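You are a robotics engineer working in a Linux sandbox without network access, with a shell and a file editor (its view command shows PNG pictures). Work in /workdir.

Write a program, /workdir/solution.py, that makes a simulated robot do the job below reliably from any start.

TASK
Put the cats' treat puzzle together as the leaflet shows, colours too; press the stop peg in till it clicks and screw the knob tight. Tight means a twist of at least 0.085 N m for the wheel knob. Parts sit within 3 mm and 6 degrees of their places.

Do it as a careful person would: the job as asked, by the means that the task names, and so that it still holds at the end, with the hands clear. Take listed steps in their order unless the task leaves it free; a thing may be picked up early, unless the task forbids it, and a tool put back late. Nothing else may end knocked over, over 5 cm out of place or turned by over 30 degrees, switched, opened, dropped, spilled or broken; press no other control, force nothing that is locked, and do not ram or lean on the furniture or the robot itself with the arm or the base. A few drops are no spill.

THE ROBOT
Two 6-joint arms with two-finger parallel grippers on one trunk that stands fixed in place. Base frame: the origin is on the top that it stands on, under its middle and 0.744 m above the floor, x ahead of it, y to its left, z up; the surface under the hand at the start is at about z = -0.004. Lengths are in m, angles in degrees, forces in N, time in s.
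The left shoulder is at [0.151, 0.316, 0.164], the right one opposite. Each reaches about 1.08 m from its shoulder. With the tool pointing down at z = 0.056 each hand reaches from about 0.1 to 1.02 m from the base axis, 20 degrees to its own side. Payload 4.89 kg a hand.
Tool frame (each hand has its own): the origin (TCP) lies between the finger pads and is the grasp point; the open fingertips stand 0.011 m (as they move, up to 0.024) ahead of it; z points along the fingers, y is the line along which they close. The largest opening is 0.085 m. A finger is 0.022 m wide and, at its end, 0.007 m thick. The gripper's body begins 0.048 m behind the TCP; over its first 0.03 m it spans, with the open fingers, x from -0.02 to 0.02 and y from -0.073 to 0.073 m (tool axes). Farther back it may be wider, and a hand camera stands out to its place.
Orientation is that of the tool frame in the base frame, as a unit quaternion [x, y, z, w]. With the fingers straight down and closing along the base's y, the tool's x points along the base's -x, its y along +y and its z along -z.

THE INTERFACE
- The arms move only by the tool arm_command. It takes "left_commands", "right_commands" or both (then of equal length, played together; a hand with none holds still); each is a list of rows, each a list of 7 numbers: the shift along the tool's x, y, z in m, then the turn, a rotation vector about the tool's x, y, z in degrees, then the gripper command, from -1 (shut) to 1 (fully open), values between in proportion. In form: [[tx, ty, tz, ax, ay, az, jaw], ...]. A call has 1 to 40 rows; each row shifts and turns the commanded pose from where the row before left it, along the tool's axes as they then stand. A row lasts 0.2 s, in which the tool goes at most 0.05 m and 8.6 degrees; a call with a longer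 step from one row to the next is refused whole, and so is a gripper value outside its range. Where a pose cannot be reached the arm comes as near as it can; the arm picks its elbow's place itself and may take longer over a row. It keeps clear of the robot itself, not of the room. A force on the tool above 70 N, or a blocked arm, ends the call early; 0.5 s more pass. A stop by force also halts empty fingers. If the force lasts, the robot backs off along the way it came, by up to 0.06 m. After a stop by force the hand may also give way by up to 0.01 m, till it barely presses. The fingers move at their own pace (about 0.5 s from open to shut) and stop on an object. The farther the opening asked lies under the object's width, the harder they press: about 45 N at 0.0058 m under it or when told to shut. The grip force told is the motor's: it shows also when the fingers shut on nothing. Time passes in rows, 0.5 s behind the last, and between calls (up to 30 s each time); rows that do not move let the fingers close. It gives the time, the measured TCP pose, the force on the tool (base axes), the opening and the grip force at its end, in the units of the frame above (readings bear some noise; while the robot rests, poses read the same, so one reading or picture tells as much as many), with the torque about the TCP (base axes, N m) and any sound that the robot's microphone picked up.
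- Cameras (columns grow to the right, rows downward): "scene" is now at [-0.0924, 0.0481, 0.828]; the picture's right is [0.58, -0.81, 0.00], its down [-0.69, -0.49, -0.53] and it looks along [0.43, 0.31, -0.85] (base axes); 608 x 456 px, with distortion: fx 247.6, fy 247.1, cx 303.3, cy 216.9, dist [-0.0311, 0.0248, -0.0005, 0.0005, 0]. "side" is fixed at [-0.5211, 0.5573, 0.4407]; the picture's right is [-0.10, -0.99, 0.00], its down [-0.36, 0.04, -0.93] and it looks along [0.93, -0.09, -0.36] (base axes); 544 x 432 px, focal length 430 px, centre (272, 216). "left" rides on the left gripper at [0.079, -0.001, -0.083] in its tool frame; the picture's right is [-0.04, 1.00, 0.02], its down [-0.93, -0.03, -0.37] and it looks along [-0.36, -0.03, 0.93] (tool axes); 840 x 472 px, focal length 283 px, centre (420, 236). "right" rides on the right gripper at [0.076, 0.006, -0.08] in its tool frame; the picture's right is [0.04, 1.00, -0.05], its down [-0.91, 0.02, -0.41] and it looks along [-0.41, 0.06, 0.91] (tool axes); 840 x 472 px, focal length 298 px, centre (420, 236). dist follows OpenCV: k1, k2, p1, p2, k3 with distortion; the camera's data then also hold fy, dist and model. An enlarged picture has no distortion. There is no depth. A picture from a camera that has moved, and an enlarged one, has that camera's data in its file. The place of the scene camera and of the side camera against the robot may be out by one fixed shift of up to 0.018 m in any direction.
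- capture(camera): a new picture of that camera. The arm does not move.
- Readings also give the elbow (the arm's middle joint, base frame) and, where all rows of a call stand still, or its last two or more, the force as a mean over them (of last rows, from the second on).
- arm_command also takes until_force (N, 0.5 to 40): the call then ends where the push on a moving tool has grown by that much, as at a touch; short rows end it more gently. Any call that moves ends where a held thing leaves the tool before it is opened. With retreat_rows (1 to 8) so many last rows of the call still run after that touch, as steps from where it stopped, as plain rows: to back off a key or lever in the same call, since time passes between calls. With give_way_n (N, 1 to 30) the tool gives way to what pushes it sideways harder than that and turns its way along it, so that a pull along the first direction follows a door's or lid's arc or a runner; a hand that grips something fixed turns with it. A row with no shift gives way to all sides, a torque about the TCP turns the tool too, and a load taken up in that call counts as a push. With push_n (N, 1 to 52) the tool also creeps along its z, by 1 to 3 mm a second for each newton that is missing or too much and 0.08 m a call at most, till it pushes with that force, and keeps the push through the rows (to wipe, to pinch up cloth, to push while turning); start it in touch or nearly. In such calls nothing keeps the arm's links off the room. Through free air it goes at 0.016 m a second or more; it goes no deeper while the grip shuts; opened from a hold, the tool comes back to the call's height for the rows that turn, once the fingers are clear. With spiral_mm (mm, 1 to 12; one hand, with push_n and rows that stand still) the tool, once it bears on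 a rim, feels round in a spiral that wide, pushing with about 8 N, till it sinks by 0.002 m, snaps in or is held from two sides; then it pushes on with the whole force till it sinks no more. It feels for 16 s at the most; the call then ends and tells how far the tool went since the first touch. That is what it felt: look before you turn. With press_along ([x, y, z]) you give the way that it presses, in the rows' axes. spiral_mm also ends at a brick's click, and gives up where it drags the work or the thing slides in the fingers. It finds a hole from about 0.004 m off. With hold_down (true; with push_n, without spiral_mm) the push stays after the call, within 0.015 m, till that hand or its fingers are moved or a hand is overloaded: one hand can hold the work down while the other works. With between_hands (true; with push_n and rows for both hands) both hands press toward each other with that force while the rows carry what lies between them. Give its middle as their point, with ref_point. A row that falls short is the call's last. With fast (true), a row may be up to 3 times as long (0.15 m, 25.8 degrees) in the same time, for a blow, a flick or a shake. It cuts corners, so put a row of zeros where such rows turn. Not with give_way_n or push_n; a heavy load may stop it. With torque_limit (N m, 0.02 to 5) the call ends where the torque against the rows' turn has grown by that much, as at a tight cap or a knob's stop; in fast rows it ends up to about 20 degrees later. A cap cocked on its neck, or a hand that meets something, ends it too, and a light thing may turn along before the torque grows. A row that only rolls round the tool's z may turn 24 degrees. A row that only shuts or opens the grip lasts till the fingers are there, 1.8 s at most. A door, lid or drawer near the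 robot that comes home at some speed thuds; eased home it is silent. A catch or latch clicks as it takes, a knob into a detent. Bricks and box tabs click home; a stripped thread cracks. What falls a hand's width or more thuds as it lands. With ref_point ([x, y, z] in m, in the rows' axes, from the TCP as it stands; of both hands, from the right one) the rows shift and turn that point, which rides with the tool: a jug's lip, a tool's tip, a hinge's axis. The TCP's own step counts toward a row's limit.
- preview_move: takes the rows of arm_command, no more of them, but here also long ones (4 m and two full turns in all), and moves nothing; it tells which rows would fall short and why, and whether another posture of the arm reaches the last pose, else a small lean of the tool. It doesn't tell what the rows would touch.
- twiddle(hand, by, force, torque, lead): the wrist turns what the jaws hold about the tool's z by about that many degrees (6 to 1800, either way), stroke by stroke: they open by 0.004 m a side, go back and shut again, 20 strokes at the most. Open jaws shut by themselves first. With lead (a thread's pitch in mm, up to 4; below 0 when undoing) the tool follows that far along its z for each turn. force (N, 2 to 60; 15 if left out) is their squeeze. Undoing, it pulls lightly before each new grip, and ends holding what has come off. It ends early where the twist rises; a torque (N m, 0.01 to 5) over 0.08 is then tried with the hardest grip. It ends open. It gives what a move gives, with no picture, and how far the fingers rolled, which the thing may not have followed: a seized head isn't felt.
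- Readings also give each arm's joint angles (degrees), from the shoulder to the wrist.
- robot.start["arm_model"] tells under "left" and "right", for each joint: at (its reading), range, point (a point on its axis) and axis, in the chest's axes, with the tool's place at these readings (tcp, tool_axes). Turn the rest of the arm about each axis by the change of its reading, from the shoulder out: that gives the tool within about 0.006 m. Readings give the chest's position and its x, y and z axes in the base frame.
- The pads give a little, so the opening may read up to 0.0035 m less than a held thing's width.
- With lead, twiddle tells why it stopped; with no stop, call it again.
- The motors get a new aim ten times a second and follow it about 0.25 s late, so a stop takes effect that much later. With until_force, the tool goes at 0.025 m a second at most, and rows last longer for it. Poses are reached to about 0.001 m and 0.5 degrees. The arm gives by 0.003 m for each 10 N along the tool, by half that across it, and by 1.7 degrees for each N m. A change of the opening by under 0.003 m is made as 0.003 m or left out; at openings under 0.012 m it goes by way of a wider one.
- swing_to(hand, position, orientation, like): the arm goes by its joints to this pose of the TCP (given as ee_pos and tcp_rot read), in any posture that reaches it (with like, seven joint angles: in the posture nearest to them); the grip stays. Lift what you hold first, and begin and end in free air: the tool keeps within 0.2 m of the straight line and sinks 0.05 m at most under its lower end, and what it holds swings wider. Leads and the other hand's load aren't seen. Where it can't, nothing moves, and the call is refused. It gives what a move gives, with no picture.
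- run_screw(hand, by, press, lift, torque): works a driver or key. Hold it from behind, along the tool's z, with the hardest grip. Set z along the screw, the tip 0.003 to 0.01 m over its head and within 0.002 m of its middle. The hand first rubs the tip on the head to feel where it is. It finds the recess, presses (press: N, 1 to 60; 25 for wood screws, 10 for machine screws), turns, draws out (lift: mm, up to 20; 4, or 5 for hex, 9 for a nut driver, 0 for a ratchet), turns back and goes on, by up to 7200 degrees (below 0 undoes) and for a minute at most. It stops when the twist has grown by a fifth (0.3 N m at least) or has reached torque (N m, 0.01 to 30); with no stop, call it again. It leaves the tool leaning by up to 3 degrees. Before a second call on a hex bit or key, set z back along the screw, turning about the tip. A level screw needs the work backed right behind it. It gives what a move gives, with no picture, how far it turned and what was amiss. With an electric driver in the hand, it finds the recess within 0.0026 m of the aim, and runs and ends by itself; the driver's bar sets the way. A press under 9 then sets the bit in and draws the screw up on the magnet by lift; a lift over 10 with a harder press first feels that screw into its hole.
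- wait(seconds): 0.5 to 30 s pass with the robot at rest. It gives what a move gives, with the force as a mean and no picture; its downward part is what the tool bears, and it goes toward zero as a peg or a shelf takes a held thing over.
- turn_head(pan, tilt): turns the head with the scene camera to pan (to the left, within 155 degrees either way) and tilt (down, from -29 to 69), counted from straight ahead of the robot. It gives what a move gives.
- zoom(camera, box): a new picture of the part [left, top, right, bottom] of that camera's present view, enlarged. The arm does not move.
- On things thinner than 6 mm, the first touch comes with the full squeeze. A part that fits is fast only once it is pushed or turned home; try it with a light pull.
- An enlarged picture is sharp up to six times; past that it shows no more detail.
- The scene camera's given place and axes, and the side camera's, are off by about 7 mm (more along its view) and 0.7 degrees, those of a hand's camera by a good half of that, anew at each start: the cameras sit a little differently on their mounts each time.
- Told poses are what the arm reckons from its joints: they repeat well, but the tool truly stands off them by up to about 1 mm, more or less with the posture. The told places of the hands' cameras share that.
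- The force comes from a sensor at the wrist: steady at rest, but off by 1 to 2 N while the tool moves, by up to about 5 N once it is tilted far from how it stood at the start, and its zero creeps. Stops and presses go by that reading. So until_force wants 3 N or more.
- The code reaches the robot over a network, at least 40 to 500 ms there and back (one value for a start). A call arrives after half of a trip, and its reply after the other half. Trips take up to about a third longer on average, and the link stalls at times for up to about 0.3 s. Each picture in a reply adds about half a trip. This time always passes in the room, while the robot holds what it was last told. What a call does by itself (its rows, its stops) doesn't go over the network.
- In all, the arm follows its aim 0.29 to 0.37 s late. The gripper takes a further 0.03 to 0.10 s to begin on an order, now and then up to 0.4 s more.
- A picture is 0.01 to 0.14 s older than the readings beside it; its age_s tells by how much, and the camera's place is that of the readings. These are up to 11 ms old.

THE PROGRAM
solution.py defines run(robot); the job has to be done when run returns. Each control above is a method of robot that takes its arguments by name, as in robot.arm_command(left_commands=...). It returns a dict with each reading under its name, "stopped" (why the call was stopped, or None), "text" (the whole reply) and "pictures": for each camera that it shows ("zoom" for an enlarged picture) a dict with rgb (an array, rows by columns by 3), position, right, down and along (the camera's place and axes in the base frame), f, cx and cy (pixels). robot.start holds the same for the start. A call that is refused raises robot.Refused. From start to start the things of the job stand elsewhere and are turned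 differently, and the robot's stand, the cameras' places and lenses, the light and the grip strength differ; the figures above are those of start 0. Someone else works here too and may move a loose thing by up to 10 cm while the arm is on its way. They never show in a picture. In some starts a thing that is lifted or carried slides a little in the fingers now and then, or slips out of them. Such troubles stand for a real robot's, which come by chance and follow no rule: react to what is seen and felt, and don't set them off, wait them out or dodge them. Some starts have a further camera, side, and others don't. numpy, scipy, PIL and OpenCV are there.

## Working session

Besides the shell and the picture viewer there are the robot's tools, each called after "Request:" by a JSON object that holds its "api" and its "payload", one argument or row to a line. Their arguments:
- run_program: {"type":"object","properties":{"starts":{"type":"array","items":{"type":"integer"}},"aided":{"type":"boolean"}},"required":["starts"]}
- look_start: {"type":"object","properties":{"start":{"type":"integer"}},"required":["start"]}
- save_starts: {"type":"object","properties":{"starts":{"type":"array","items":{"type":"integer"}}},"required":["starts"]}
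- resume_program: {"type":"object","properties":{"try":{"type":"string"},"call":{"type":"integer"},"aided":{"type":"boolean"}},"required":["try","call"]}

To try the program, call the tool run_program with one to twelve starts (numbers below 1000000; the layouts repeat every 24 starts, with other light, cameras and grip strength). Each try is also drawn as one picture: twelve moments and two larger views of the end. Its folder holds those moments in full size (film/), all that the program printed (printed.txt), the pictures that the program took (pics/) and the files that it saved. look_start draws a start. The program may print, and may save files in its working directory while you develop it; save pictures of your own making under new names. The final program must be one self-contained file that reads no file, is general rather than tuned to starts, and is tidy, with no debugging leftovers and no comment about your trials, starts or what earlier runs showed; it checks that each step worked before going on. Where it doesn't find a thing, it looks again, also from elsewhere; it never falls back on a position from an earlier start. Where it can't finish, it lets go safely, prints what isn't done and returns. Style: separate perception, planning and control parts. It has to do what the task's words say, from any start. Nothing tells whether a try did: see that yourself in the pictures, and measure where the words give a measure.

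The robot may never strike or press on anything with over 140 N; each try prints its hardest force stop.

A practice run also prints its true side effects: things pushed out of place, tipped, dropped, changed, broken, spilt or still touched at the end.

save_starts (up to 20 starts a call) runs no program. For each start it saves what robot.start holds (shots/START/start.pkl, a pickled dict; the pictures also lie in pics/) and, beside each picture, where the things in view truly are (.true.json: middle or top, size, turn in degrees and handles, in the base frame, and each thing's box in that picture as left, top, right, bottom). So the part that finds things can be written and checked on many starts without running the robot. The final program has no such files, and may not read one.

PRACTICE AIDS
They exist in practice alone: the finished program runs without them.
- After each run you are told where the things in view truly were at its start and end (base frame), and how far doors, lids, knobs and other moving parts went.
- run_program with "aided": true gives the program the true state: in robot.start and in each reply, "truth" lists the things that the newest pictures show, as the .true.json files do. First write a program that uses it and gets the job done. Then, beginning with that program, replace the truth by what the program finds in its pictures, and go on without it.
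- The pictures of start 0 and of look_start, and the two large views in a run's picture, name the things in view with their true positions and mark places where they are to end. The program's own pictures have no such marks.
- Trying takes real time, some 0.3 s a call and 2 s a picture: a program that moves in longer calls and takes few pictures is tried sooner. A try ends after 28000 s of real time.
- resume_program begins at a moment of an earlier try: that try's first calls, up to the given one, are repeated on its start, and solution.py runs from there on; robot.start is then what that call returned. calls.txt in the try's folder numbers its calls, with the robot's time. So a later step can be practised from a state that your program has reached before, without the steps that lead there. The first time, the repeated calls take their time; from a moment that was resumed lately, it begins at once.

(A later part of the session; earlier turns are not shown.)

```bash
cd /workdir && cat src/67_fitter.py src/80_job.py
```

```text
PEG_PUSHES = (20, 35, 45, 52)    # N
THREAD_PITCH = 1.0               # mm
KNOB_TORQUE = 0.13               # N m; the job asks for 0.085 at least


@dataclass
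class Hold:
    """A part in the hand."""
    part: Part
    grip: Grip
    in_tool: np.ndarray


class Handler:
    """Takes parts, carries them and sets them down, with whichever hand suits."""

    def __init__(self, rig, observer):
        self.rig, self.observer, self.scene = rig, observer, rig.scene
        self.arm, self.hold = rig.left, None
        self.close_in = False    # whether the hand is down among the things
        self.aims = []           # the tool poses that were aimed for
        self.shunned = []        # those at which something went wrong

    def lose(self, part, why):
        self.observer.forget(part)
        raise Setback(f"the {part.name} {why}")

    def approach(self, part, frames, grips, play):
        """Brings a hand to its stand-off from the first of grips(space) with which it can get along some frames."""
        rig = self.rig
        for arm, choosy in itertools.product((rig.left, rig.right), (True, False)):
            for grip in grips(rig.space(arm, part)):
                tools = [frame @ grip.tool for frame in frames]
                if choosy and any(np.less(gap(tools[0], other), (0.01, 12)).all() for other in self.shunned):
                    continue
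                rig.park(rig.other(arm))
                self.arm = arm
                if not (rig.cameras[arm].calibrated or self.observer.calibrate(arm)):
                    raise Setback(f"the {arm.name} camera could not be calibrated")
                arm.asked_opening = grip.width + play
                way = rig.way_to(arm, tools[0] @ STAND_OFF, [tool @ pose(Z * 0.004 * choosy) for tool in tools])
                if way:
                    self.aims.append(tools[0])
                    arm.follow(way)
                    return grip
        return None

    def reach(self, tool):
        self.close_in = True
        self.arm.follow(straight(self.arm.tool, tool @ pose(-0.035 * Z), 0.02))
        self.arm.settle(tool)

    def let_go(self):
        """Opens the jaws if they grip, and draws the hand back to its stand-off."""
        self.hold, self.close_in = None, True
        if self.arm.squeezing and self.arm.opening > 0.002:
            self.arm.set_jaws(self.arm.opening + PLAY[1])
        self.arm.follow(straight(self.arm.tool, self.arm.tool @ STAND_OFF, 0.015))
        self.close_in = False

    def take(self, part, grips):
        """Takes a part with one of grips(space); tells whether a hand can get to one."""
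        planned = part.frame
        grip = self.approach(part, [planned], grips, PLAY[0])
        if grip is None:
            return False
        arm = self.arm
        for radius, move in ((0.012, self.reach), (0.004, arm.settle)):
            if not self.observer.inspect(arm, part, radius):
                self.lose(part, "is not where it was")
            if np.greater(gap(part.frame, planned), (0.005, 6)).any():
                raise Setback(f"the {part.name} has moved")
            move(part.frame @ grip.tool)
        arm.set_jaws(0.0 if part.shape is PEG else grip.width - 0.008)
        if abs(arm.opening - grip.width + 0.001) > 0.0035:
            arm.set_jaws(grip.width + PLAY[0])
            raise Setback(f"the fingers did not shut on the {part.name}")
        in_tool = inverse(arm.tool) @ part.frame
        self.hold = Hold(part, grip, shifted(in_tool, -Y * in_tool[1, 3]))
        part.fitted, part.sunk = False, 0.0
        arm.follow([shifted(arm.tool, Z * LIFT)])
        self.rise_over_board()
        return True

    def held(self):
        """The held part, where it is now."""
        part = self.hold.part
        part.frame = self.arm.tool @ self.hold.in_tool
        if self.arm.opening < self.arm.asked_opening + 0.002:
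            self.hold, self.close_in = None, self.arm.tool[2, 3] < self.scene.board[2, 3] + 0.08
            self.lose(part, "slipped out of the fingers")
        return part

    def rise_over_board(self):
        """Lifts a held part straight up if it is among the board's fittings."""
        place = apply(inverse(self.scene.board), self.held().position)
        if (np.abs(place[:2]) < BOARD_SIZE[:2] / 2 * self.scene.scale).all() and place[2] < 0.035:
            self.arm.follow(straight(self.arm.tool, shifted(self.arm.tool, Z * (0.04 - place[2])), 0.005))

    def check_hold(self):
        """Measures how the part sits in the fingers; tells whether that is still as it was taken."""
        part, tool = self.held(), self.arm.tool
        seen, firm = fit_in_hand(self.observer.close_up(self.arm, part, 0.012), part, self.scene.scale, tool)
        self.hold.in_tool = inverse(tool) @ seen.frame
        self.held()
        return firm

    def set_down_poses(self, place):
        """Yields tool poses that put the held part on a place so that the left hand can easily take it again."""
        arm, hold, scale, part = self.arm, self.hold, self.scene.scale, self.hold.part
        space, later = self.rig.space(arm, part), self.rig.space(self.rig.left, part)
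        axes = set_down_axes(hold.in_tool, hold.grip.lean, heading(arm.tool[:3, 1]) - 90)
        frames = np.array([resting(part.shape, scale, place, turn(Z, spin) @ axes) for spin in SPINS])
        merits = merit(space, pose(Z * 0.008) @ frames @ inverse(hold.in_tool), arm.opening + PLAY[1])
        for frame in best_of(frames, merits + 1 - np.abs(wrap(SPINS)) / 200, 8 if hold.grip.lean else 1):
            if is_handy(later, scale, replace(part, frame=frame if hold.grip.lean else pose(place))):
                yield frame @ inverse(hold.in_tool)

    def carry_aside(self):
        """Takes the held part to over a bare and handy spot of the table; gives that spot."""
        arm, rig, tries = self.arm, self.rig, 0
        for place in spare_places(self.scene, self.hold.part, arm.tool[:3, 3]):
            goal = next(self.set_down_poses(place), None)
            way = goal is not None and rig.way_to(arm, shifted(goal, Z * 0.05), [goal], self.held())
            if way:
                arm.follow(way)
                self.check_hold()
                tries += 1
                if is_bare(self.observer.past_parts(rig.cameras[arm].look()), place) or tries > 5:
                    return place
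        raise Setback(f"there is no room to put the {self.hold.part.name} down")

    def set_aside(self):
        """Puts the held part down on the table, as upright as the grip allows."""
        arm, hold, part, place = self.arm, self.hold, self.hold.part, self.carry_aside()
        axes = set_down_axes(hold.in_tool, hold.grip.lean, heading(arm.tool[:3, 1]) - 90)
        goal = resting(part.shape, self.scene.scale, place, axes) @ inverse(hold.in_tool)
        room = self.rig.space(arm, part).room([goal], arm.opening)[0]
        arm.settle(shifted(goal, Z * 0.02))
        arm.feel(shifted(goal, -Z * np.clip(room - 0.002, -0.01, 0.008)), 3.0)
        self.held()
        if not hold.grip.lean:
            part.frame = upright([*part.position[:2], place[2]], yaw_of(part.frame))
        self.let_go()
        if not self.observer.inspect(arm, part, 0.016):
            self.lose(part, "did not stay as it was put")

    def get_clear(self):
        """Leaves the hand empty and in free air, whatever it was doing."""
        if self.hold:
            self.rise_over_board()
            self.set_aside()
        elif self.close_in:
            self.let_go()


class Fitter(Handler):
    """Sets parts into the board and fastens them."""

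    def __init__(self, rig, observer):
        super().__init__(rig, observer)
        self.clicks_before = 0

    def tool_for(self, frame):
        return frame @ upright(0 * Z, self.hold.grip.yaw) @ inverse(self.hold.in_tool)

    def lower(self, goal, forces):
        """Lets the held part down to a tool pose, stopping at each of the forces; tells how far it stays above."""
        arm = self.arm
        for force in forces:
            arm.feel(shifted(goal, -Z * MM), force)
            if arm.tool[2, 3] < goal[2, 3] + 0.0015 or arm.force[2] > 35:
                break
        short = arm.tool[2, 3] - goal[2, 3]
        arm.ease()
        return short

    def insert(self, step):
        """Carries the held part to the board and sets it into its place."""
        arm, scene = self.arm, self.scene
        depth = (scene.on_board(step.place, step.mouth) - step.landing(scene))[2, 3]
        for _ in range(3):
            self.rig.travel(arm, shifted(self.tool_for(step.landing(scene)), Z * (depth + HOVER)), self.held())
            if not self.check_hold():
                raise Setback(f"the {step.name} slid in the fingers")
            if self.observer.track_board(arm) < 0.005:
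                break
        goal, self.clicks_before = self.tool_for(step.landing(scene)), self.rig.link.clicks
        arm.settle(shifted(goal, Z * (depth + 0.003)))
        short = self.lower(goal, np.arange(4, {PEG: 25, KNOB: 9, SLIDER: 9}.get(step.shape, 17), 4).tolist())
        if short > (0.003 if step.shape in (PEG, KNOB) else 0.002):
            raise Setback(f"the {step.name} does not go in")
        self.held()
        self.hold = None
        step.note(scene, step.landing(scene))
        if step.shape is KNOB:
            self.turn_knob(step.part, 360)
        self.let_go()

    def come_to(self, part, frames, grips, play):
        """Brings a hand to its stand-off from a part on the board, and measures the board from there."""
        grip = self.approach(part, frames, grips, play)
        if grip is None:
            raise Setback(f"the {part.name} cannot be reached")
        self.observer.track_board(self.arm)
        return grip

    def slide_home(self, step):
        """Pushes a slider along the track with the jaws loosely round its knob."""
        scene, part = self.scene, step.part
        part.frame = part.frame @ upright(0 * Z, 180 * (gap(part.frame, scene.board)[1] > 90))
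        way = np.array([part.frame] + straight(part.frame, step.seat(scene) @ pose(-0.003 * X), 0.03))
        grip = self.come_to(part, way, lambda space: cages(space, scene.scale, way), PLAY[1])
        arm, seat = self.arm, step.seat(scene)
        if not self.observer.inspect(arm, part):
            self.lose(part, "is not in the track")
        offset = inverse(seat) @ part.frame
        if not part.sunk and (abs(offset[1, 3]) > 0.0025 or abs(yaw_of(offset)) > 5):
            part.fitted = False
            raise Setback(f"the {part.name} is not in line with the track")
        start = seat @ pose(X * offset[0, 3])
        self.reach(start @ grip.tool)
        arm.set_jaws(grip.width + 0.004)
        pushing = pose(-X * np.sign(offset[0, 3]) * (arm.opening - grip.width) / 2) @ grip.tool
        blocked = any(arm.feel(stop @ pushing, 5.0, 0.0025) for stop in straight(start, seat, 0.05))
        step.note(scene, seat @ pose(X * blocked * (inverse(seat) @ arm.tool @ inverse(pushing))[0, 3]))
        arm.settle(part.frame @ grip.tool)
        arm.set_jaws(grip.width + PLAY[1])
        self.let_go()
        if blocked:
            raise Setback(f"the {part.name} sticks in the track")

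    def touch_top(self, step):
        """Sets the shut fingertips on a part at its place; gives the tool's pose for when that is home."""
        scene = self.scene
        grip = self.come_to(step.part, [step.seat(scene)],
                            lambda space: presses(space, step.seat(scene), step.shape.height * scene.scale), 0.0)
        arm, home, self.close_in = self.arm, step.seat(scene) @ grip.tool, True
        arm.set_jaws(0.0)
        arm.follow(straight(arm.tool, shifted(home, Z * 0.022), 0.015))
        arm.settle(shifted(home, Z * 0.012))
        if not arm.feel(shifted(home, -Z * 0.004), 3.0):
            self.lose(step.part, "is not at its place")
        return home

    def press_home(self, step):
        """Presses on the peg until it clicks."""
        home, arm, link = self.touch_top(step), self.arm, self.rig.link
        for push in PEG_PUSHES:
            arm.command([arm.tool] * 8, push_n=push, press_along=(-arm.tool[2, :3]).tolist())
            if link.clicks > self.clicks_before:
                break
        arm.ease()
        arm.follow([shifted(arm.tool, Z * 0.004)])
        arm.feel(shifted(home, -Z * 0.004), 3.0)
        proud = arm.tool[2, 3] - home[2, 3]
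        self.let_go()
        if proud > (0.003 if link.clicks > self.clicks_before else 0.0015):
            raise Setback("the stop peg does not click home")
        step.note(self.scene, step.seat(self.scene))

    def turn_knob(self, knob, degrees):
        """Turns the knob stroke by stroke; tells whether the twist rose to the torque."""
        reply = self.arm.twiddle(degrees, KNOB_TORQUE, THREAD_PITCH)
        lowest = self.scene.on_board(STUD, AXLE_HEIGHT)[2, 3]
        sunk = np.sign(degrees) * abs(reply["fingers rolled"]) / 360 * THREAD_PITCH * MM
        knob.frame = shifted(knob.frame, -Z * min(sunk, knob.position[2] - lowest))
        return "rose to the torque" in (reply["stopped"] or "")

    def reach_knob(self, step):
        scene, knob = self.scene, step.part
        grip = self.come_to(knob, [knob.frame], lambda space: transfers(space, scene.scale, knob, tilts=(0,)), PLAY[1])
        if not self.observer.inspect(self.arm, knob, 0.004):
            self.lose(knob, "is not on its stud")
        self.reach(knob.frame @ grip.tool)

    def screw_tight(self, step):
        """Turns the knob down its thread until it is tight, and feels whether it is all the way down."""
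        self.reach_knob(step)
        tight = any(self.turn_knob(step.part, 900) for _ in range(4))
        self.let_go()
        if not tight:
            raise Setback("the knob does not get tight")
        home = self.touch_top(step)
        proud = self.arm.tool[2, 3] - home[2, 3]
        self.let_go()
        if proud > 0.003:
            step.note(self.scene, shifted(step.seat(self.scene), Z * proud))
            self.reach_knob(step)
            self.turn_knob(step.part, -540)
            raise Setback("the knob binds on its thread")
        step.note(self.scene, step.seat(self.scene))


# ======================================================================================
# The job
# ======================================================================================

ATTEMPTS = 6


class Job:
    """Works through the leaflet's steps, checking each one."""

    def __init__(self, robot):
        self.rig = Rig(robot)
        self.observer = Observer(self.rig)
        self.fitter = Fitter(self.rig, self.observer)
        self.scene, self.steps = self.rig.scene, []

    def prepare(self):
        self.observer.get_bearings()
        self.steps = assembly_steps(*self.observer.read_leaflet())
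        self.observer.search(self.scene.board[:3, 3], 0.45, lambda: not self.observer.missing(), 10)

    def spare_parts(self, step):
        taken = [other.part for other in self.steps]
        return [part for part in self.scene.parts if part.name == step.name and part not in taken]

    def locate(self, step):
        """Gives the step a part, looking for one if none is known."""
        if step.part not in self.scene.parts:
            about, spread = (step.part.position, 0.12) if step.part else (self.scene.board[:3, 3], 0.45)
            self.observer.search(about, spread, lambda: self.spare_parts(step), 8, True, step.stages(self.scene))
            if not self.spare_parts(step):
                raise Setback(f"no {step.name} is to be seen")
            step.part = max(self.spare_parts(step), key=lambda part: part.fitted)

    def fetch(self, step):
        """Takes the step's part; if it lies toppled, or no grip suits both ends of its way, moves it first."""
        fitter, part, scale, landing = self.fitter, step.part, self.scene.scale, step.landing(self.scene)
        tilts = (0,) if step.shape is KNOB else TILTS
        for _ in range(3):
            if not part.toppled and fitter.take(part, lambda space: transfers(space, scale, part, landing, tilts)):
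                return
            if not fitter.take(part, lambda space: (rightings if part.toppled else transfers)(space, scale, part)):
                break
            fitter.set_aside()
        raise Setback(f"the {step.name} cannot be taken")

    def check_seat(self, step):
        """Looks whether the part sits at its place."""
        arm, part = self.fitter.arm, step.part
        self.observer.track_board(arm)
        if not self.observer.inspect(arm, part, 0.008):
            self.fitter.lose(part, "is not at its place")
        if not step.is_seated(self.scene):
            part.fitted = part.shape in (SLIDER, PEG, KNOB)
            raise Setback(f"the {part.name} sits off its place")

    def carry_out(self, step):
        fitter = self.fitter
        self.locate(step)
        if not step.part.fitted:
            self.fetch(step)
            fitter.insert(step)
        fastenings = {SLIDER: fitter.slide_home, PEG: fitter.press_home, KNOB: fitter.screw_tight}
        if step.shape in fastenings:
            fastenings[step.shape](step)
        self.check_seat(step)

    def complete(self, step):
        step.done, self.fitter.aims, self.fitter.shunned = False, [], []
        for _ in range(ATTEMPTS):
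            try:
                self.fitter.get_clear()
                self.carry_out(step)
            except Setback as setback:
                print(f"{step.name}: {setback}")
                self.fitter.shunned += self.fitter.aims[-1:]
            else:
                step.done = True
                return
        raise Setback(f"the {step.name} could not be fitted")

    def disturbed(self):
        """Looks over the whole puzzle; gives the steps whose parts are free to move and are no longer in place."""
        arm, observer = self.rig.left, self.observer
        steps = [step for step in self.steps if step.shape in (SLIDER, DOME)]
        self.rig.park(self.rig.right)
        for tool in itertools.chain(*calibration_poses(self.rig.space(arm), self.scene)):
            with suppress(Setback):
                observer.look_from(arm, tool)
                observer.track_board(arm)
                steps = [step for step in steps
                         if not (observer.inspect(arm, step.part, 0.004) and step.is_seated(self.scene))]
            if not steps:
                break
        return steps

    def assemble(self):
        self.prepare()
        for step in self.steps:
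            self.complete(step)
        for step in self.disturbed():
            self.complete(step)

    def stand_down(self):
        with suppress(Setback):
            self.fitter.get_clear()
        for arm in (self.fitter.arm, self.rig.other(self.fitter.arm)):
            with suppress(Setback):
                self.rig.park(arm)


def run(robot):
    job = Job(robot)
    try:
        job.assemble()
    except Setback as setback:
        print(f"Stopped: {setback}.")
    finally:
        job.stand_down()
    undone = [step.name for step in job.steps if not step.done] if job.steps else ["the whole puzzle"]
    print(f"Not done: {', '.join(undone)}." if undone else "The puzzle is together.")
```

```bash
cd /workdir && cat src/60_control.py src/61_camera.py src/63_rig.py
```

```text
# ======================================================================================
# Control
# ======================================================================================

ARM_GIVE = 0.0003    # m for each N along the tool


class Link:
    """The robot, together with its newest readings."""

    def __init__(self, robot):
        self.robot, self.readings = robot, dict(robot.start)
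        self.clicks = 0

    def call(self, name, **arguments):
        try:
            reply = getattr(self.robot, name)(**arguments)
        except self.robot.Refused as refusal:
            raise Setback(f"{name} was refused: {refusal}") from refusal
        self.readings.update(reply)
        self.clicks += bool(re.search(r"heard:.*(snap|click)", reply["text"]))
        return reply


class Arm:
    """Moves one arm and reads its sensors."""

    def __init__(self, link, name):
        self.link, self.name = link, name
        chest = np.array(link.readings["chest position"])
        self.body = Body(Kinematics(link.readings["arm_model"][name], chest))
        self.asked_opening = WIDE_OPEN

    def _reading(self, what):
        return np.array(self.link.readings[f"{self.name}_{what}"], float)

    @property
    def tool(self):
        return pose(self._reading("ee_pos"), Rotation.from_quat(self._reading("tcp_rot")).as_matrix())

    @property
    def angles(self):
        return np.delete(self._reading("joint angles"), 2)

    @property
    def opening(self):
        return float(self._reading("opening"))

    @property
    def squeezing(self):
        return self._reading("grip_force") > 3

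    @property
    def force(self):
        return self._reading("force")

    def _rows(self, poses):
        jaw = float(np.clip(2 * self.asked_opening / WIDE_OPEN - 1, -1, 1))
        steps = [inverse(a) @ b for a, b in zip([self.tool] + poses, poses)]
        return [[*step[:3, 3].tolist(), *Rotation.from_matrix(step[:3, :3]).as_rotvec(degrees=True).tolist(), jaw]
                for step in steps]

    def command(self, poses, **guards):
        return self.link.call("arm_command", **{f"{self.name}_commands": self._rows(poses)}, **guards)

    def can_follow(self, poses, then=()):
        """Asks the robot whether it would get along these poses without meeting itself."""
        stride = -(-len(poses) // (40 - len(then)))
        rows = self._rows(poses[::-1][::stride][::-1] + list(then))
        return "fall short" not in self.link.call("preview_move", **{f"{self.name}_commands": rows})["text"]

    def follow(self, poses):
        """Goes along poses through free air."""
        for first in range(0, len(poses), 36):
            stretch = poses[first:first + 36]
            reply = self.command(straight(self.tool, stretch[0], 0.048, 8.4) + stretch[1:])
            distance, angle = gap(self.tool, stretch[-1])
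            if reply["stopped"] or distance > 0.008 or angle > 3:
                raise Setback(f"the {self.name} arm stopped short: {reply['stopped']}")

    def settle(self, goal):
        """Goes straight and slowly to a pose close by, and corrects what is left over."""
        for _ in range(3):
            if self.command(straight(self.tool, goal, 0.005, 2.0), until_force=8)["stopped"]:
                raise Setback(f"the {self.name} hand was stopped: {self.link.readings['stopped']}")
            distance, angle = gap(self.tool, goal)
            if distance < 0.0008 and angle < 0.6:
                return
        if distance > 0.002 or angle > 1.5:
            raise Setback(f"the {self.name} hand does not get to its place")

    def feel(self, goal, force, step=0.001):
        """Creeps toward a pose until it meets a force; tells whether it met one."""
        step = max(step, gap(self.tool, goal)[0] / 39)
        return bool(self.command(straight(self.tool, goal, step, 2.0), until_force=force)["stopped"])

    def ease(self):
        """Takes back as much of a downward push as the arm has given under it."""
        if self.force[2] > 3:
            self.command(straight(self.tool, shifted(self.tool, Z * self.force[2] * ARM_GIVE), 0.003))

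    def set_jaws(self, opening):
        self.asked_opening = opening
        self.command([self.tool] * 2)

    def twiddle(self, degrees, torque, pitch):
        reply = self.link.call("twiddle", hand=self.name, by=degrees, torque=torque,
                               lead=float(np.sign(degrees) * pitch))
        self.asked_opening = self.opening
        return reply


def finger_solids(opening):
    """Convex pieces, in the tool frame, that make up what a hand camera sees of its own fingers."""
    tip, half = fingertip(opening), opening / 2
    outlines = [(0.011, [(half, tip), (half + 0.008, tip), (half, tip - 0.038), (half + 0.008, tip - 0.038)]),
                (0.010, [(half + 0.007, tip - 0.004), (half + 0.016, tip - 0.022), (half + 0.017, tip - 0.040),
                         (half + 0.001, tip - 0.040)]),
                (0.015, [(half + 0.001, tip - 0.038), (half + 0.018, tip - 0.036), (half + 0.033, tip - 0.048),
                         (half + 0.030, tip - 0.060), (half + 0.001, tip - 0.050)]),
                (0.020, [(half + 0.001, tip - 0.041), (half + 0.008, tip - 0.037), (half + 0.015, tip - 0.043),
                         (0.006, -0.078), (0.021, -0.078)]),
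                (0.015, [(half + 0.018, tip - 0.046), (half + 0.033, tip - 0.048), (0.072, -0.090),
                         (0.046, -0.090)])]
    return [np.array([(x, side * y, z) for x in (-width, width) for y, z in outline])
            for width, outline in outlines for side in (-1, 1)]


def rod_solids(a, b, radius):
    stops = np.linspace(a, b, int(np.linalg.norm(np.subtract(b, a)) / 0.08) + 2)
    return [np.vstack([p + radius * BALL, q + radius * BALL]) for p, q in zip(stops, stops[1:])]


def camera_frame(picture):
    axes = np.stack([picture["right"], picture["down"], picture["along"]], 1)
    return pose(picture["position"], Rotation.from_matrix(axes).as_matrix())


class HandCamera:
    """Takes pictures with one hand's camera and knows where the robot hides the view."""

    def __init__(self, arm, other):
        self.arm, self.other = arm, other
        picture = arm.link.call("capture", camera=arm.name)["pictures"][arm.name]
        self.on_tool = inverse(arm.tool) @ camera_frame(picture)
        self.mount, self.calibrated = np.eye(4), False
        self.lens = self._lens(picture)

    @staticmethod
    def _lens(picture):
        return picture["f"], np.array([picture["cx"], picture["cy"]]) - 0.5, picture["rgb"].shape[1::-1]

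    def _robot_solids(self, tool, opening):
        body = self.arm.body
        rods = MAST + body.rods(body.kinematics.solve(tool))[:6] + self.other.body.rods(self.other.angles)
        solids = [solid for a, b, radius in rods for solid in rod_solids(a, b, radius)]
        solids += [apply(frame, np.sign(BALL) * half) for frame, half in (body.plate, self.other.body.plate)]
        doubt = (0.001 if self.calibrated else 0.004) * np.vstack([np.eye(3), -np.eye(3)])
        return solids + [apply(tool, (solid[:, None] + doubt).reshape(-1, 3)) for solid in finger_solids(opening)]

    def foresee(self, tool, opening):
        """The view, without its image, that the camera would have at a tool pose."""
        return View(tool @ self.on_tool, self.mount, *self.lens).hiding(self._robot_solids(tool, opening))

    def look(self, at=None):
        """A new picture; if points are given, one enlarged about them."""
        arm = self.arm
        if at is None:
            picture = arm.link.call("capture", camera=arm.name)["pictures"][arm.name]
        else:
            whole = View(arm.tool @ self.on_tool, self.mount, *self.lens)
            pixels = whole.project(at)
            low = np.clip(pixels.min(0), 0, np.subtract(whole.size, 80))
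            high = np.clip(pixels.max(0), low + 80, whole.size)
            picture = arm.link.call("zoom", camera=arm.name, box=np.r_[low, high].astype(int).tolist())
            picture = picture["pictures"]["zoom"]
        view = View(camera_frame(picture), self.mount, *self._lens(picture), np.float32(picture["rgb"]) / 255)
        return view.hiding(self._robot_solids(arm.tool, arm.opening))


class Rig:
    """Both arms and their cameras in the scene; takes the hands from place to place."""

    def __init__(self, robot):
        self.link, self.scene = Link(robot), Scene()
        self.left, self.right = Arm(self.link, "left"), Arm(self.link, "right")
        self.cameras = {arm: HandCamera(arm, self.other(arm)) for arm in (self.left, self.right)}

    def other(self, arm):
        return self.right if arm is self.left else self.left

    def parking(self, arm):
        space = Space(self.scene, arm.body, self.other(arm).body)
        return space.tucked(45, 0.55) if arm is self.right else space.tucked(5, 0.46)

    def space(self, arm, without=None):
        """The room that an arm has to work in once the other one is parked."""
        other = self.other(arm)
        return Space(self.scene, arm.body, other.body, other.body.kinematics.solve(self.parking(other)), without)

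    def way_to(self, arm, goal, then=(), held=None):
        """A free way to goal from which the arm can also go on through further poses, or None."""
        other, scale = self.other(arm), self.scene.scale
        load = held and load_spheres(inverse(arm.tool) @ held.frame, held.shape, scale)
        space = Space(self.scene, arm.body, other.body, other.angles, held)
        ways = space.routes(arm.tool, goal, max(arm.opening, arm.asked_opening), load)
        return next((way for way in itertools.islice(ways, 2 if then else 6) if arm.can_follow(way, then)), None)

    def travel(self, arm, goal, held=None):
        way = self.way_to(arm, goal, held=held)
        if way is None:
            raise Setback(f"the {arm.name} arm finds no free way")
        start = arm.tool
        arm.follow(way)
        if held:
            held.frame = arm.tool @ inverse(start) @ held.frame

    def park(self, arm):
        if gap(arm.tool, self.parking(arm))[0] > 0.01:
            self.travel(arm, self.parking(arm))
```

```bash
cd /workdir && cat src/65_observer.py src/44_plan.py
```

```text
STOCK = {(shape, colour): 3 if shape is CUP else 1 for colour, shapes in SHAPES.items() for shape in shapes}


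class Observer:
    """Takes the cameras round and keeps the scene up to date."""

    def __init__(self, rig):
        self.rig, self.scene = rig, rig.scene
        self.cells = self.lookouts = self.sights = None
        self.freshness = 1.0    # of each lookout; it falls with each search that fails
        self.misses = []        # where a part was taken to be but was not

    def get_bearings(self):
        """Finds the board, the leaflet and the table, starting from high over all of them."""
        rig, scene, views = self.rig, self.scene, []
        for arm in (rig.right, rig.left):
            rig.travel(arm, shifted(arm.tool, Z * max(0.01, 0.42 - arm.tool[2, 3])))
            if arm is rig.right:
                rig.park(arm)
        for azimuth, reach in ((5, 0.36), (-30, 0.4), (30, 0.3), (-10, 0.5)):
            views.append([self.look_from(rig.left, rig.space(rig.left).tucked(azimuth, 0.46, reach, roll))
                          for roll in (-110, 0, 110)])
            board = find_board(views[-1], scene.table, np.array([0.93, 1.0, 1.07]) * MM)
            leaflet = board and find_leaflet(views[-1], np.r_[board[0][:2, 3], scene.table])
            if leaflet:
                (scene.board, scene.scale), (scene.leaflet, scene.leaflet_width) = board, leaflet
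                scene.edges = find_table_edges(views[-1], scene)
                if self.calibrate(rig.left, views[-1:]):
                    break
        else:
            raise Setback("the board and the leaflet were not found")
        leaflet = find_leaflet(views[-1], np.r_[scene.board[:2, 3], scene.table]) or leaflet
        scene.leaflet, scene.leaflet_width = leaflet
        scene.edges = find_table_edges(views[-1], scene)

    def look_from(self, arm, tool, at=None):
        arm.asked_opening = WIDE_OPEN
        self.rig.travel(arm, tool)
        return self.rig.cameras[arm].look(at)

    def calibrate(self, arm, earlier=()):
        """Finds how a hand's camera sits; the first time, the board's size and height as well."""
        scene, camera = self.scene, self.rig.cameras[arm]
        groups = [[self.look_from(arm, tool) for tool in group]
                  for group in calibration_poses(self.rig.space(arm), scene)]
        groups = [[self.past_parts(view) for view in group] for group in groups + list(earlier)]
        board, scale, agreement = calibrate(groups, scene.board, scene.scale, keep_scale=not earlier)
        camera.calibrated = min(agreement) > 0.4
        if camera.calibrated and earlier:
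            scene.board, scene.scale, scene.table = board, scale, board[2, 3] - BOARD_SIZE[2] * scale
        elif not camera.calibrated:
            camera.mount[:] = np.eye(4)
        return camera.calibrated

    def read_leaflet(self):
        """The colours of the sliders and the domes, as two readings from different places agree on."""
        frame, scale = leaflet_plan(self.scene)
        corners, readings = apply(frame, BOARD_SLAB * [1.4, 1.6, 0] * scale), []
        for tool in reading_poses(self.rig.space(self.rig.left), self.scene):
            with suppress(Setback):
                reading = read_colours(self.look_from(self.rig.left, tool, corners), self.scene)
                if reading in readings:
                    return reading
                readings += [reading] if reading else []
        if len(readings) != 1:
            raise Setback("the leaflet could not be read")
        return readings[0]

    def past_parts(self, view):
        return view.hiding([solid for part in self.scene.parts for solid in part.solids(self.scene.scale)], 3)

    def track_board(self, arm, held=None):
        """Measures the loose board anew, from higher up if need be; tells whether it is about where it was."""
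        scene, start = self.scene, arm.tool
        while (board := follow_board(self.rig.cameras[arm].look(), scene)) is None:
            if arm.tool[2, 3] > scene.table + 0.3:
                raise Setback("the board is not to be seen")
            self.rig.travel(arm, shifted(arm.tool, Z * 0.1), held)
        motion, moved = board @ inverse(scene.board), max(gap(board, scene.board)[0], gap(arm.tool, start)[0])
        for part in scene.parts:
            part.frame = motion @ part.frame if part.fitted else part.frame
        scene.board = board
        return moved < 0.005 and abs(yaw_of(motion)) < 3

    def close_up(self, arm, part, radius):
        scale = self.scene.scale
        reach = max(part.shape.radius, part.shape.height / 2) * scale + radius + 0.006
        return unobstructed(self.rig.cameras[arm].look(part.middle(scale) + BALL * reach), part, self.scene)

    def inspect(self, arm, part, radius=0.012):
        """Measures a part anew about where it was; tells whether it is there."""
        scale, view, guesses = self.scene.scale, self.close_up(arm, part, radius), [part]
        if part.toppled and radius > 0.005:
            level = np.vstack(part.solids(scale))[:, 2].min()
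            guesses += guesses_at(view, scale, view.project(part.middle(scale)), level, part.shape, part.colour)
        found = identify(view, guesses, scale, radius)
        if found:
            yaw = yaw_of(found.frame @ inverse(part.frame))
            part.frame = turned(found, scale, (wrap(yaw, found.period) if found.period else 0.0) - yaw).frame
            part.score = 1.0
        return found is not None

    def missing(self):
        counts = Counter((part.shape, part.colour) for part in self.scene.parts)
        return [kind for kind, count in STOCK.items() if counts[kind] < count]

    def forget(self, part):
        self.scene.parts.remove(part)
        self.misses.append(part.position)

    def believes(self, part):
        """Whether a newly seen part is one that is missing; where one was sought in vain, it takes more to tell."""
        misses = sum(np.linalg.norm(part.position - place) < 0.012 for place in self.misses)
        return ((part.shape, part.colour) in self.missing() and part.score > min(0.6 + 0.08 * misses, 0.85)
                and all(np.linalg.norm(part.position - known.position) > 0.015 for known in self.scene.parts))

    def admit(self, seen):
        for part in sorted(seen, key=lambda part: -part.score - 0.2 * part.fitted):
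            if self.believes(part):
                self.scene.parts.append(part)

    def scan(self, arm, astray, expected):
        """Adds to the scene the missing parts that the camera plainly shows from where it is; gives all that it saw."""
        scene, view, seen = self.scene, self.rig.cameras[arm].look(), []
        for colour in dict.fromkeys(colour for _, colour in self.missing()):
            shapes = [shape for shape in SHAPES[colour] if (shape, colour) in self.missing()]
            spots = spot_parts(view, scene, colour, shapes, astray, [p for p in expected if p.colour == colour])
            seen += filter(None, (identify(self.close_up(arm, guesses[0], 0.02), guesses, scene.scale, 0.012)
                                  for guesses in spots[:4]))
            self.admit([part for part in seen if part.sure])
        return seen

    def _chart(self):
        """Works out how well each lookout shows each cell of the table."""
        rig, scene, ticks = self.rig, self.scene, np.arange(-0.9, 0.9, 0.025)
        cells = np.array([(x, y, 0.015) for x in ticks for y in ticks]) + [*scene.board[:2, 3], scene.table]
        self.cells, self.lookouts, sights = cells[scene.from_edge(cells) > 0], lookouts(rig.space(rig.left)), []
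        for tool in self.lookouts:
            view = rig.cameras[rig.left].foresee(tool, WIDE_OPEN).hiding([leaflet_solid(scene)])
            shown = view.shows(view.project(self.cells[:, None] + ring(0.02, 0, count=4))).all(1)
            offset = view.position - self.cells
            sights.append(shown * np.clip(3 * unit(offset)[:, 2] - 1.5, 0, 1))
        self.sights = np.array(sights)

    def search(self, about, spread, enough, looks, astray=False, expected=()):
        """Looks from one lookout after the other, the likeliest first, until enough() holds.

        Parts that are not seen plainly count only if nothing better turns up.
        """
        if self.sights is None:
            self._chart()
        arm, scene, untried = self.rig.left, self.scene, np.ones(len(self.lookouts))
        chance = 1 / (1 + (np.linalg.norm((self.cells - about)[:, :2], axis=1) / spread) ** 4)
        seen, scene.parts = scene.parts, [part for part in scene.parts if part.sure]
        for _ in range(looks):
            if enough():
                self.freshness = 1.0
                break
            best = (self.sights @ chance * untried * self.freshness).argmax()
            untried[best], arm.asked_opening = 0, WIDE_OPEN
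            with suppress(Setback):
                self.rig.park(self.rig.right)
                self.rig.travel(arm, self.lookouts[best])
                seen += self.scan(arm, astray, expected)
                chance *= 1 - 0.85 * self.sights[best]
        else:
            self.freshness *= 0.5 + 0.5 * untried
        self.admit(seen)


# ======================================================================================
# Planning: steps and grips
# ======================================================================================

WIDE_OPEN = 0.085
STAND_OFF = pose(-0.07 * Z)      # from a grip back to where the hand looks at the part
LIFT = 0.008                     # how far a part is lifted straight off the table
HOVER = 0.014                    # how far over its mouth a part is lined up
SPINS = np.arange(0.0, 360.0, 15.0)
TILTS = (0, 15, -15, 30, -30, 45, -45, 60)
PLAY = (0.016, 0.008)            # how much wider than a part the jaws stand to take it, and to let it go


@dataclass(eq=False)
class Step:
    """One part and its place on the board; heights are those of its foot over the board, in mm."""
    shape: Shape
    colour: str
    place: tuple
    height: float    # once it is home
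    mouth: float     # where it first meets what takes it
    part: Part = None
    done: bool = False

    @property
    def name(self):
        return f"{self.colour} {self.shape.name}"

    def seat(self, scene):
        return scene.on_board(self.place, self.height)

    def landing(self, scene):
        """Where the hand sets the part down."""
        if self.shape is SLIDER:
            return scene.on_board(TRACK_ENTRY)
        heights = {PEG: -CATCH_DEPTH, KNOB: AXLE_HEIGHT + THREAD_LENGTH}
        return scene.on_board(self.place, heights.get(self.shape, self.height))

    def sunk_at(self, scene, frame):
        """How many mm of the part are out of sight when it has got as far as frame."""
        if self.shape is SLIDER:
            return RAIL_HEIGHT if gap(frame, self.landing(scene))[0] > 0.04 else 0.0
        return 0.0 if self.place == STUD else self.mouth - (frame - scene.board)[2, 3] / scene.scale

    def stages(self, scene):
        """The part as it would be at points of its way from its landing to its seat."""
        frames = [self.landing(scene)] * (self.shape is SLIDER) + straight(self.landing(scene), self.seat(scene), 0.025)
        return [Part(self.shape, self.colour, frame, fitted=True, sunk=self.sunk_at(scene, frame)) for frame in frames]

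    def is_seated(self, scene):
        offset = inverse(self.seat(scene)) @ self.part.frame
        return np.linalg.norm(offset[:2, 3]) < 0.0022 and (self.shape is not WHEEL or abs(yaw_of(offset)) < 4)

    def note(self, scene, frame):
        """Records how far the part has got on the board."""
        self.part.frame, self.part.fitted, self.part.sunk = frame, True, self.sunk_at(scene, frame)


def assembly_steps(slider_colours, dome_colours):
    """The steps in the leaflet's order."""
    rim = CUP.height - WELL_DEPTH
    return ([Step(SLIDER, colour, stop, 0.0, 0.0) for colour, stop in zip(slider_colours, SLIDER_STOPS)]
            + [Step(PEG, "black", PEG_HOLE, -PEG_DEPTH, 0.0)]
            + [Step(CUP, "steel", well, -WELL_DEPTH, 0.0) for well in WELLS]
            + [Step(DOME, colour, well, rim - DOME_DEPTH, rim) for colour, well in zip(dome_colours, WELLS)]
            + [Step(WHEEL, "green", STUD, 0.0, STUD_HEIGHT), Step(KNOB, "black", STUD, AXLE_HEIGHT, STUD_HEIGHT)])


def grip_on(shape, scale, spin, tilt):
    """The tool's pose in the frame of a part that it grips across its axis."""
    axes, slant = downward(spin, tilt), np.sin(np.radians(tilt))
    aside = 0.008 * np.clip(slant / 0.7, -1, 1)
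    tips = Z * (shape.grip_low * scale + (0.011 - abs(aside)) * abs(slant)) + axes[:, 0] * aside
    return pose(tips - axes[:, 2] * fingertip(shape.grip_width * scale), axes)


def load_spheres(part_in_tool, shape, scale):
    """Rows of x, y, z, radius in the tool frame that outline a held part."""
    points = np.vstack([ring(shape.radius - 4, 4, count=10), ring(shape.radius / 2.5, 4, count=4),
                        ring(shape.grip_width / 2 - 4, shape.height - 4, count=6)])
    return np.c_[apply(part_in_tool, points * scale), np.full(len(points), 4 * scale)]


def merit(space, tools, opening):
    """How well the arm can work at each tool pose; negative where it cannot."""
    tools = np.array(tools)
    on_the_way = np.vstack([tools, tools @ pose(-0.03 * Z), tools @ STAND_OFF, pose(Z * LIFT) @ tools])
    room = space.room(on_the_way, opening).reshape(4, -1).min(0)
    angles = np.nan_to_num(space.kinematics.solve(tools))
    ease = np.clip(space.kinematics.slack(angles), 0, 25) / 25 + (180 - np.abs(angles[:, 5])) / 900
    wide = np.clip(space.gaps(tools, opening)[:, :len(space.tall)].min(1), 0, 0.05) / 0.05
    return np.where(room > 0, np.minimum(room, 0.005) / 0.005 + ease + wide, -100.0)


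def best_of(choices, merits, count=3):
    return [choices[k] for k in np.argsort(merits)[::-1][:count] if merits[k] > 0]


@dataclass
class Grip:
    """How a part is taken."""
    tool: np.ndarray     # in the part's frame
    width: float
    yaw: float = 0.0     # how the part is to be turned against its landing
    lean: float = 0.0    # how it is to lean if it is put down on the table


def transfers(space, scale, part, landing=None, tilts=TILTS):
    """Yields grips with which an arm can take an upright part and set it down on landing, the most upright first."""
    width, yaws = part.shape.grip_width * scale, SPINS[None] - SPINS[:, None]
    for tilt in tilts:
        grips = np.array([grip_on(part.shape, scale, spin, tilt) for spin in SPINS])
        merits = merit(space, part.frame @ grips, width + PLAY[0])[:, None]
        if landing is not None and merits.max() > 0:
            askew = yaws % (part.shape.period or SPINS[1]) != 0
            merits = merits + merit(space, landing @ grips, width + PLAY[1]) - 100 * askew
        for k in best_of(range(len(SPINS)), merits.max(1)):
            yield Grip(grips[k], width, yaws[k, merits[k].argmax()])


def grip_across(part, scale, axes):
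    """The grip with the given tool axes across a part's widest section, as far from its foot as the ground allows."""
    points = apply(part.frame, part.shape.points * scale)
    across = points @ axes[:, 1]
    width = np.ptp(across)
    middle = (points[across > across.max() - 0.0008].mean(0) + points[across < across.min() + 0.0008].mean(0)) / 2
    for aside in np.linspace(0.007, -0.007, 8) * np.sign(round(axes[:, 0] @ part.frame[:3, 2], 1)):
        tips = middle + axes @ (aside, 0, 0.005)
        if tips[2] - 0.011 * abs(axes[2, 0]) > points[:, 2].min() + 0.002:
            break
    return Grip(inverse(part.frame) @ pose(tips - axes[:, 2] * fingertip(width), axes), width)


def rightings(space, scale, part):
    """Yields grips with which an arm can stand a toppled part up, or lay it on its side if it is upside down.

    After them come those that only serve to move it as it lies.
    """
    def possible(spins, tilt):
        grips = [grip_across(part, scale, downward(spin, tilt)) for spin in spins]
        return best_of(grips, merit(space, [part.frame @ grip.tool for grip in grips], grips[0].width + PLAY[0]))
    lean, others = lean_of(part.frame), []
    spins, aim = (SPINS, 90.0) if lean > 160 else (heading(part.frame[:3, 2]) + np.array([0, 180]), 0.0)
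    for tilt in (45, 60, -30, -45, 30, 0, 15, -15):
        for grip in possible(spins, tilt):
            grip.lean = aim
            if lean_of(set_down_axes(inverse(grip.tool), aim)) < aim + part.shape.tipping + 5:
                yield grip
            else:
                others.append((abs(tilt), replace(grip, lean=lean)))
    yield from (grip for _, grip in sorted(others, key=lambda other: other[0]))
    yield from (replace(grip, lean=lean) for grip in possible(spins + 90, 0))


def set_down_axes(part_in_tool, lean, yaw=0.0):
    """The axes of a held part when the tool, at some yaw, tilts it as near to a lean as it can."""
    upright_at = np.degrees(np.arctan2(part_in_tool[0, 2], -part_in_tool[2, 2]))
    tilt = np.clip(upright_at - lean * np.sign(upright_at), min(TILTS), max(TILTS))
    end_to_end = abs(part_in_tool[1, 2]) > 0.5
    return downward(yaw, 0.0 if end_to_end else tilt) @ part_in_tool[:3, :3]


def is_handy(space, scale, part):
    """Whether an arm could easily take a part from above or, if it is toppled, stand it up."""
    if part.toppled:
        return sum(grip.lean < lean_of(part.frame) - 30 for grip in rightings(space, scale, part)) >= 2
    grips = np.array([grip_on(part.shape, scale, spin, 0) for spin in SPINS[::3]])
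    return (merit(space, part.frame @ grips, part.shape.grip_width * scale + PLAY[0]) > 0).mean() > 0.7


def cages(space, scale, way):
    """Yields grips that cage a slider's knob from the front and the back all along its way, the most upright first."""
    for tilt in TILTS:
        grips = [grip_on(SLIDER, scale, spin, tilt) for spin in (90, 270)]
        merits = [merit(space, way @ grip, SLIDER.grip_width * scale + PLAY[1]).min() for grip in grips]
        yield from (Grip(grip, SLIDER.grip_width * scale) for grip in best_of(grips, merits))


def presses(space, frame, height):
    """Yields grips that put the shut fingertips on the top of a part, the most upright first."""
    for tilt in (0, 8, -8, 16, -16, 25, -25):
        corner = np.array([-0.009 * np.sign(tilt), 0, fingertip(0.0)])
        grips = np.array([pose(Z * height, downward(spin, tilt)) @ pose(-corner) for spin in SPINS])
        yield from (Grip(grip, 0.0) for grip in best_of(grips, merit(space, frame @ grips, 0.0)))


def spare_places(scene, part, near):
    """Places on the table with room for a part and for the fingers round it, the nearest first."""
    ticks = np.arange(-0.42, 0.43, 0.035)
    places = np.array([(x, y, 0) for x in ticks for y in ticks]) + scene.on_board((0, 0), -BOARD_SIZE[2])[:3, 3]
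    spare = box(scene.board, BOARD_SIZE * [0.5, 0.5, 2] * scene.scale)(places)
    spare = np.minimum(spare, scene.from_edge(places) - 0.04)
    for other in scene.parts:
        if other is not part:
            spare = np.minimum(spare, np.linalg.norm(places - other.position, axis=1) - other.shape.radius * MM)
    places = places[spare > part.shape.radius * MM + 0.025]
    return places[np.argsort(np.linalg.norm(places - near, axis=1))]


def calibration_poses(space, scene):
    """Groups of tool poses from which to see the board; in the first one, only the wrist's roll differs."""
    kinematics, middle = space.kinematics, scene.board[:3, 3]
    outward = unit((middle - kinematics.base) * [1, 1, 0])
    for out, high in itertools.product((0, 0.04, 0.08, -0.04, 0.12, -0.1, -0.18, -0.26, -0.34), (0.15, 0.2, 0.28)):
        angles = np.repeat(kinematics.solve(pose(middle + outward * out + Z * high, downward(0))), 4, axis=0)
        angles[:, 5] = 135, 45, -45, -135
        rolls = kinematics.skeleton(np.nan_to_num(angles))[1]
        if space.room(rolls, WIDE_OPEN).min() > 0.02:
            axes = [downward(yaw_of(scene.board) + spin, tilt) for spin, tilt in ((0, 35), (90, 0), (180, 35))]
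            singles = [pose(middle + outward * out - a[:, 2] * (high - 0.03), a) for a in axes]
            return [list(rolls)] + [[tool] for tool, room in zip(singles, space.room(singles, WIDE_OPEN))
                                    if room > 0.02]
    raise Setback("the board cannot be seen from near enough")


def reading_poses(space, scene):
    """Tool poses from which to read the leaflet's plan."""
    middle = leaflet_plan(scene)[0][:3, 3]
    tools = [pose(middle, downward(yaw_of(scene.leaflet) + spin, tilt)) @ pose(-Z * distance)
             for distance in (0.25, 0.35) for spin, tilt in ((90, -15), (90, 0), (50, -25), (130, -25), (-90, 30))]
    return [tool for tool, room in zip(tools, space.room(tools, WIDE_OPEN)) if room > 0.015]


def lookouts(space):
    """Tool poses from which to look over the table."""
    tools = [space.tucked(azimuth, height, reach, roll) for azimuth in range(-120, 121, 20)
             for height, reach in ((0.28, 0.22), (0.18, 0.32), (0.28, 0.42), (0.18, 0.52), (0.25, 0.66))
             for roll in (-150, -75, 0, 75, 150)]
    return [tool for tool, room in zip(tools, space.room(tools, WIDE_OPEN)) if room > 0.025]
```

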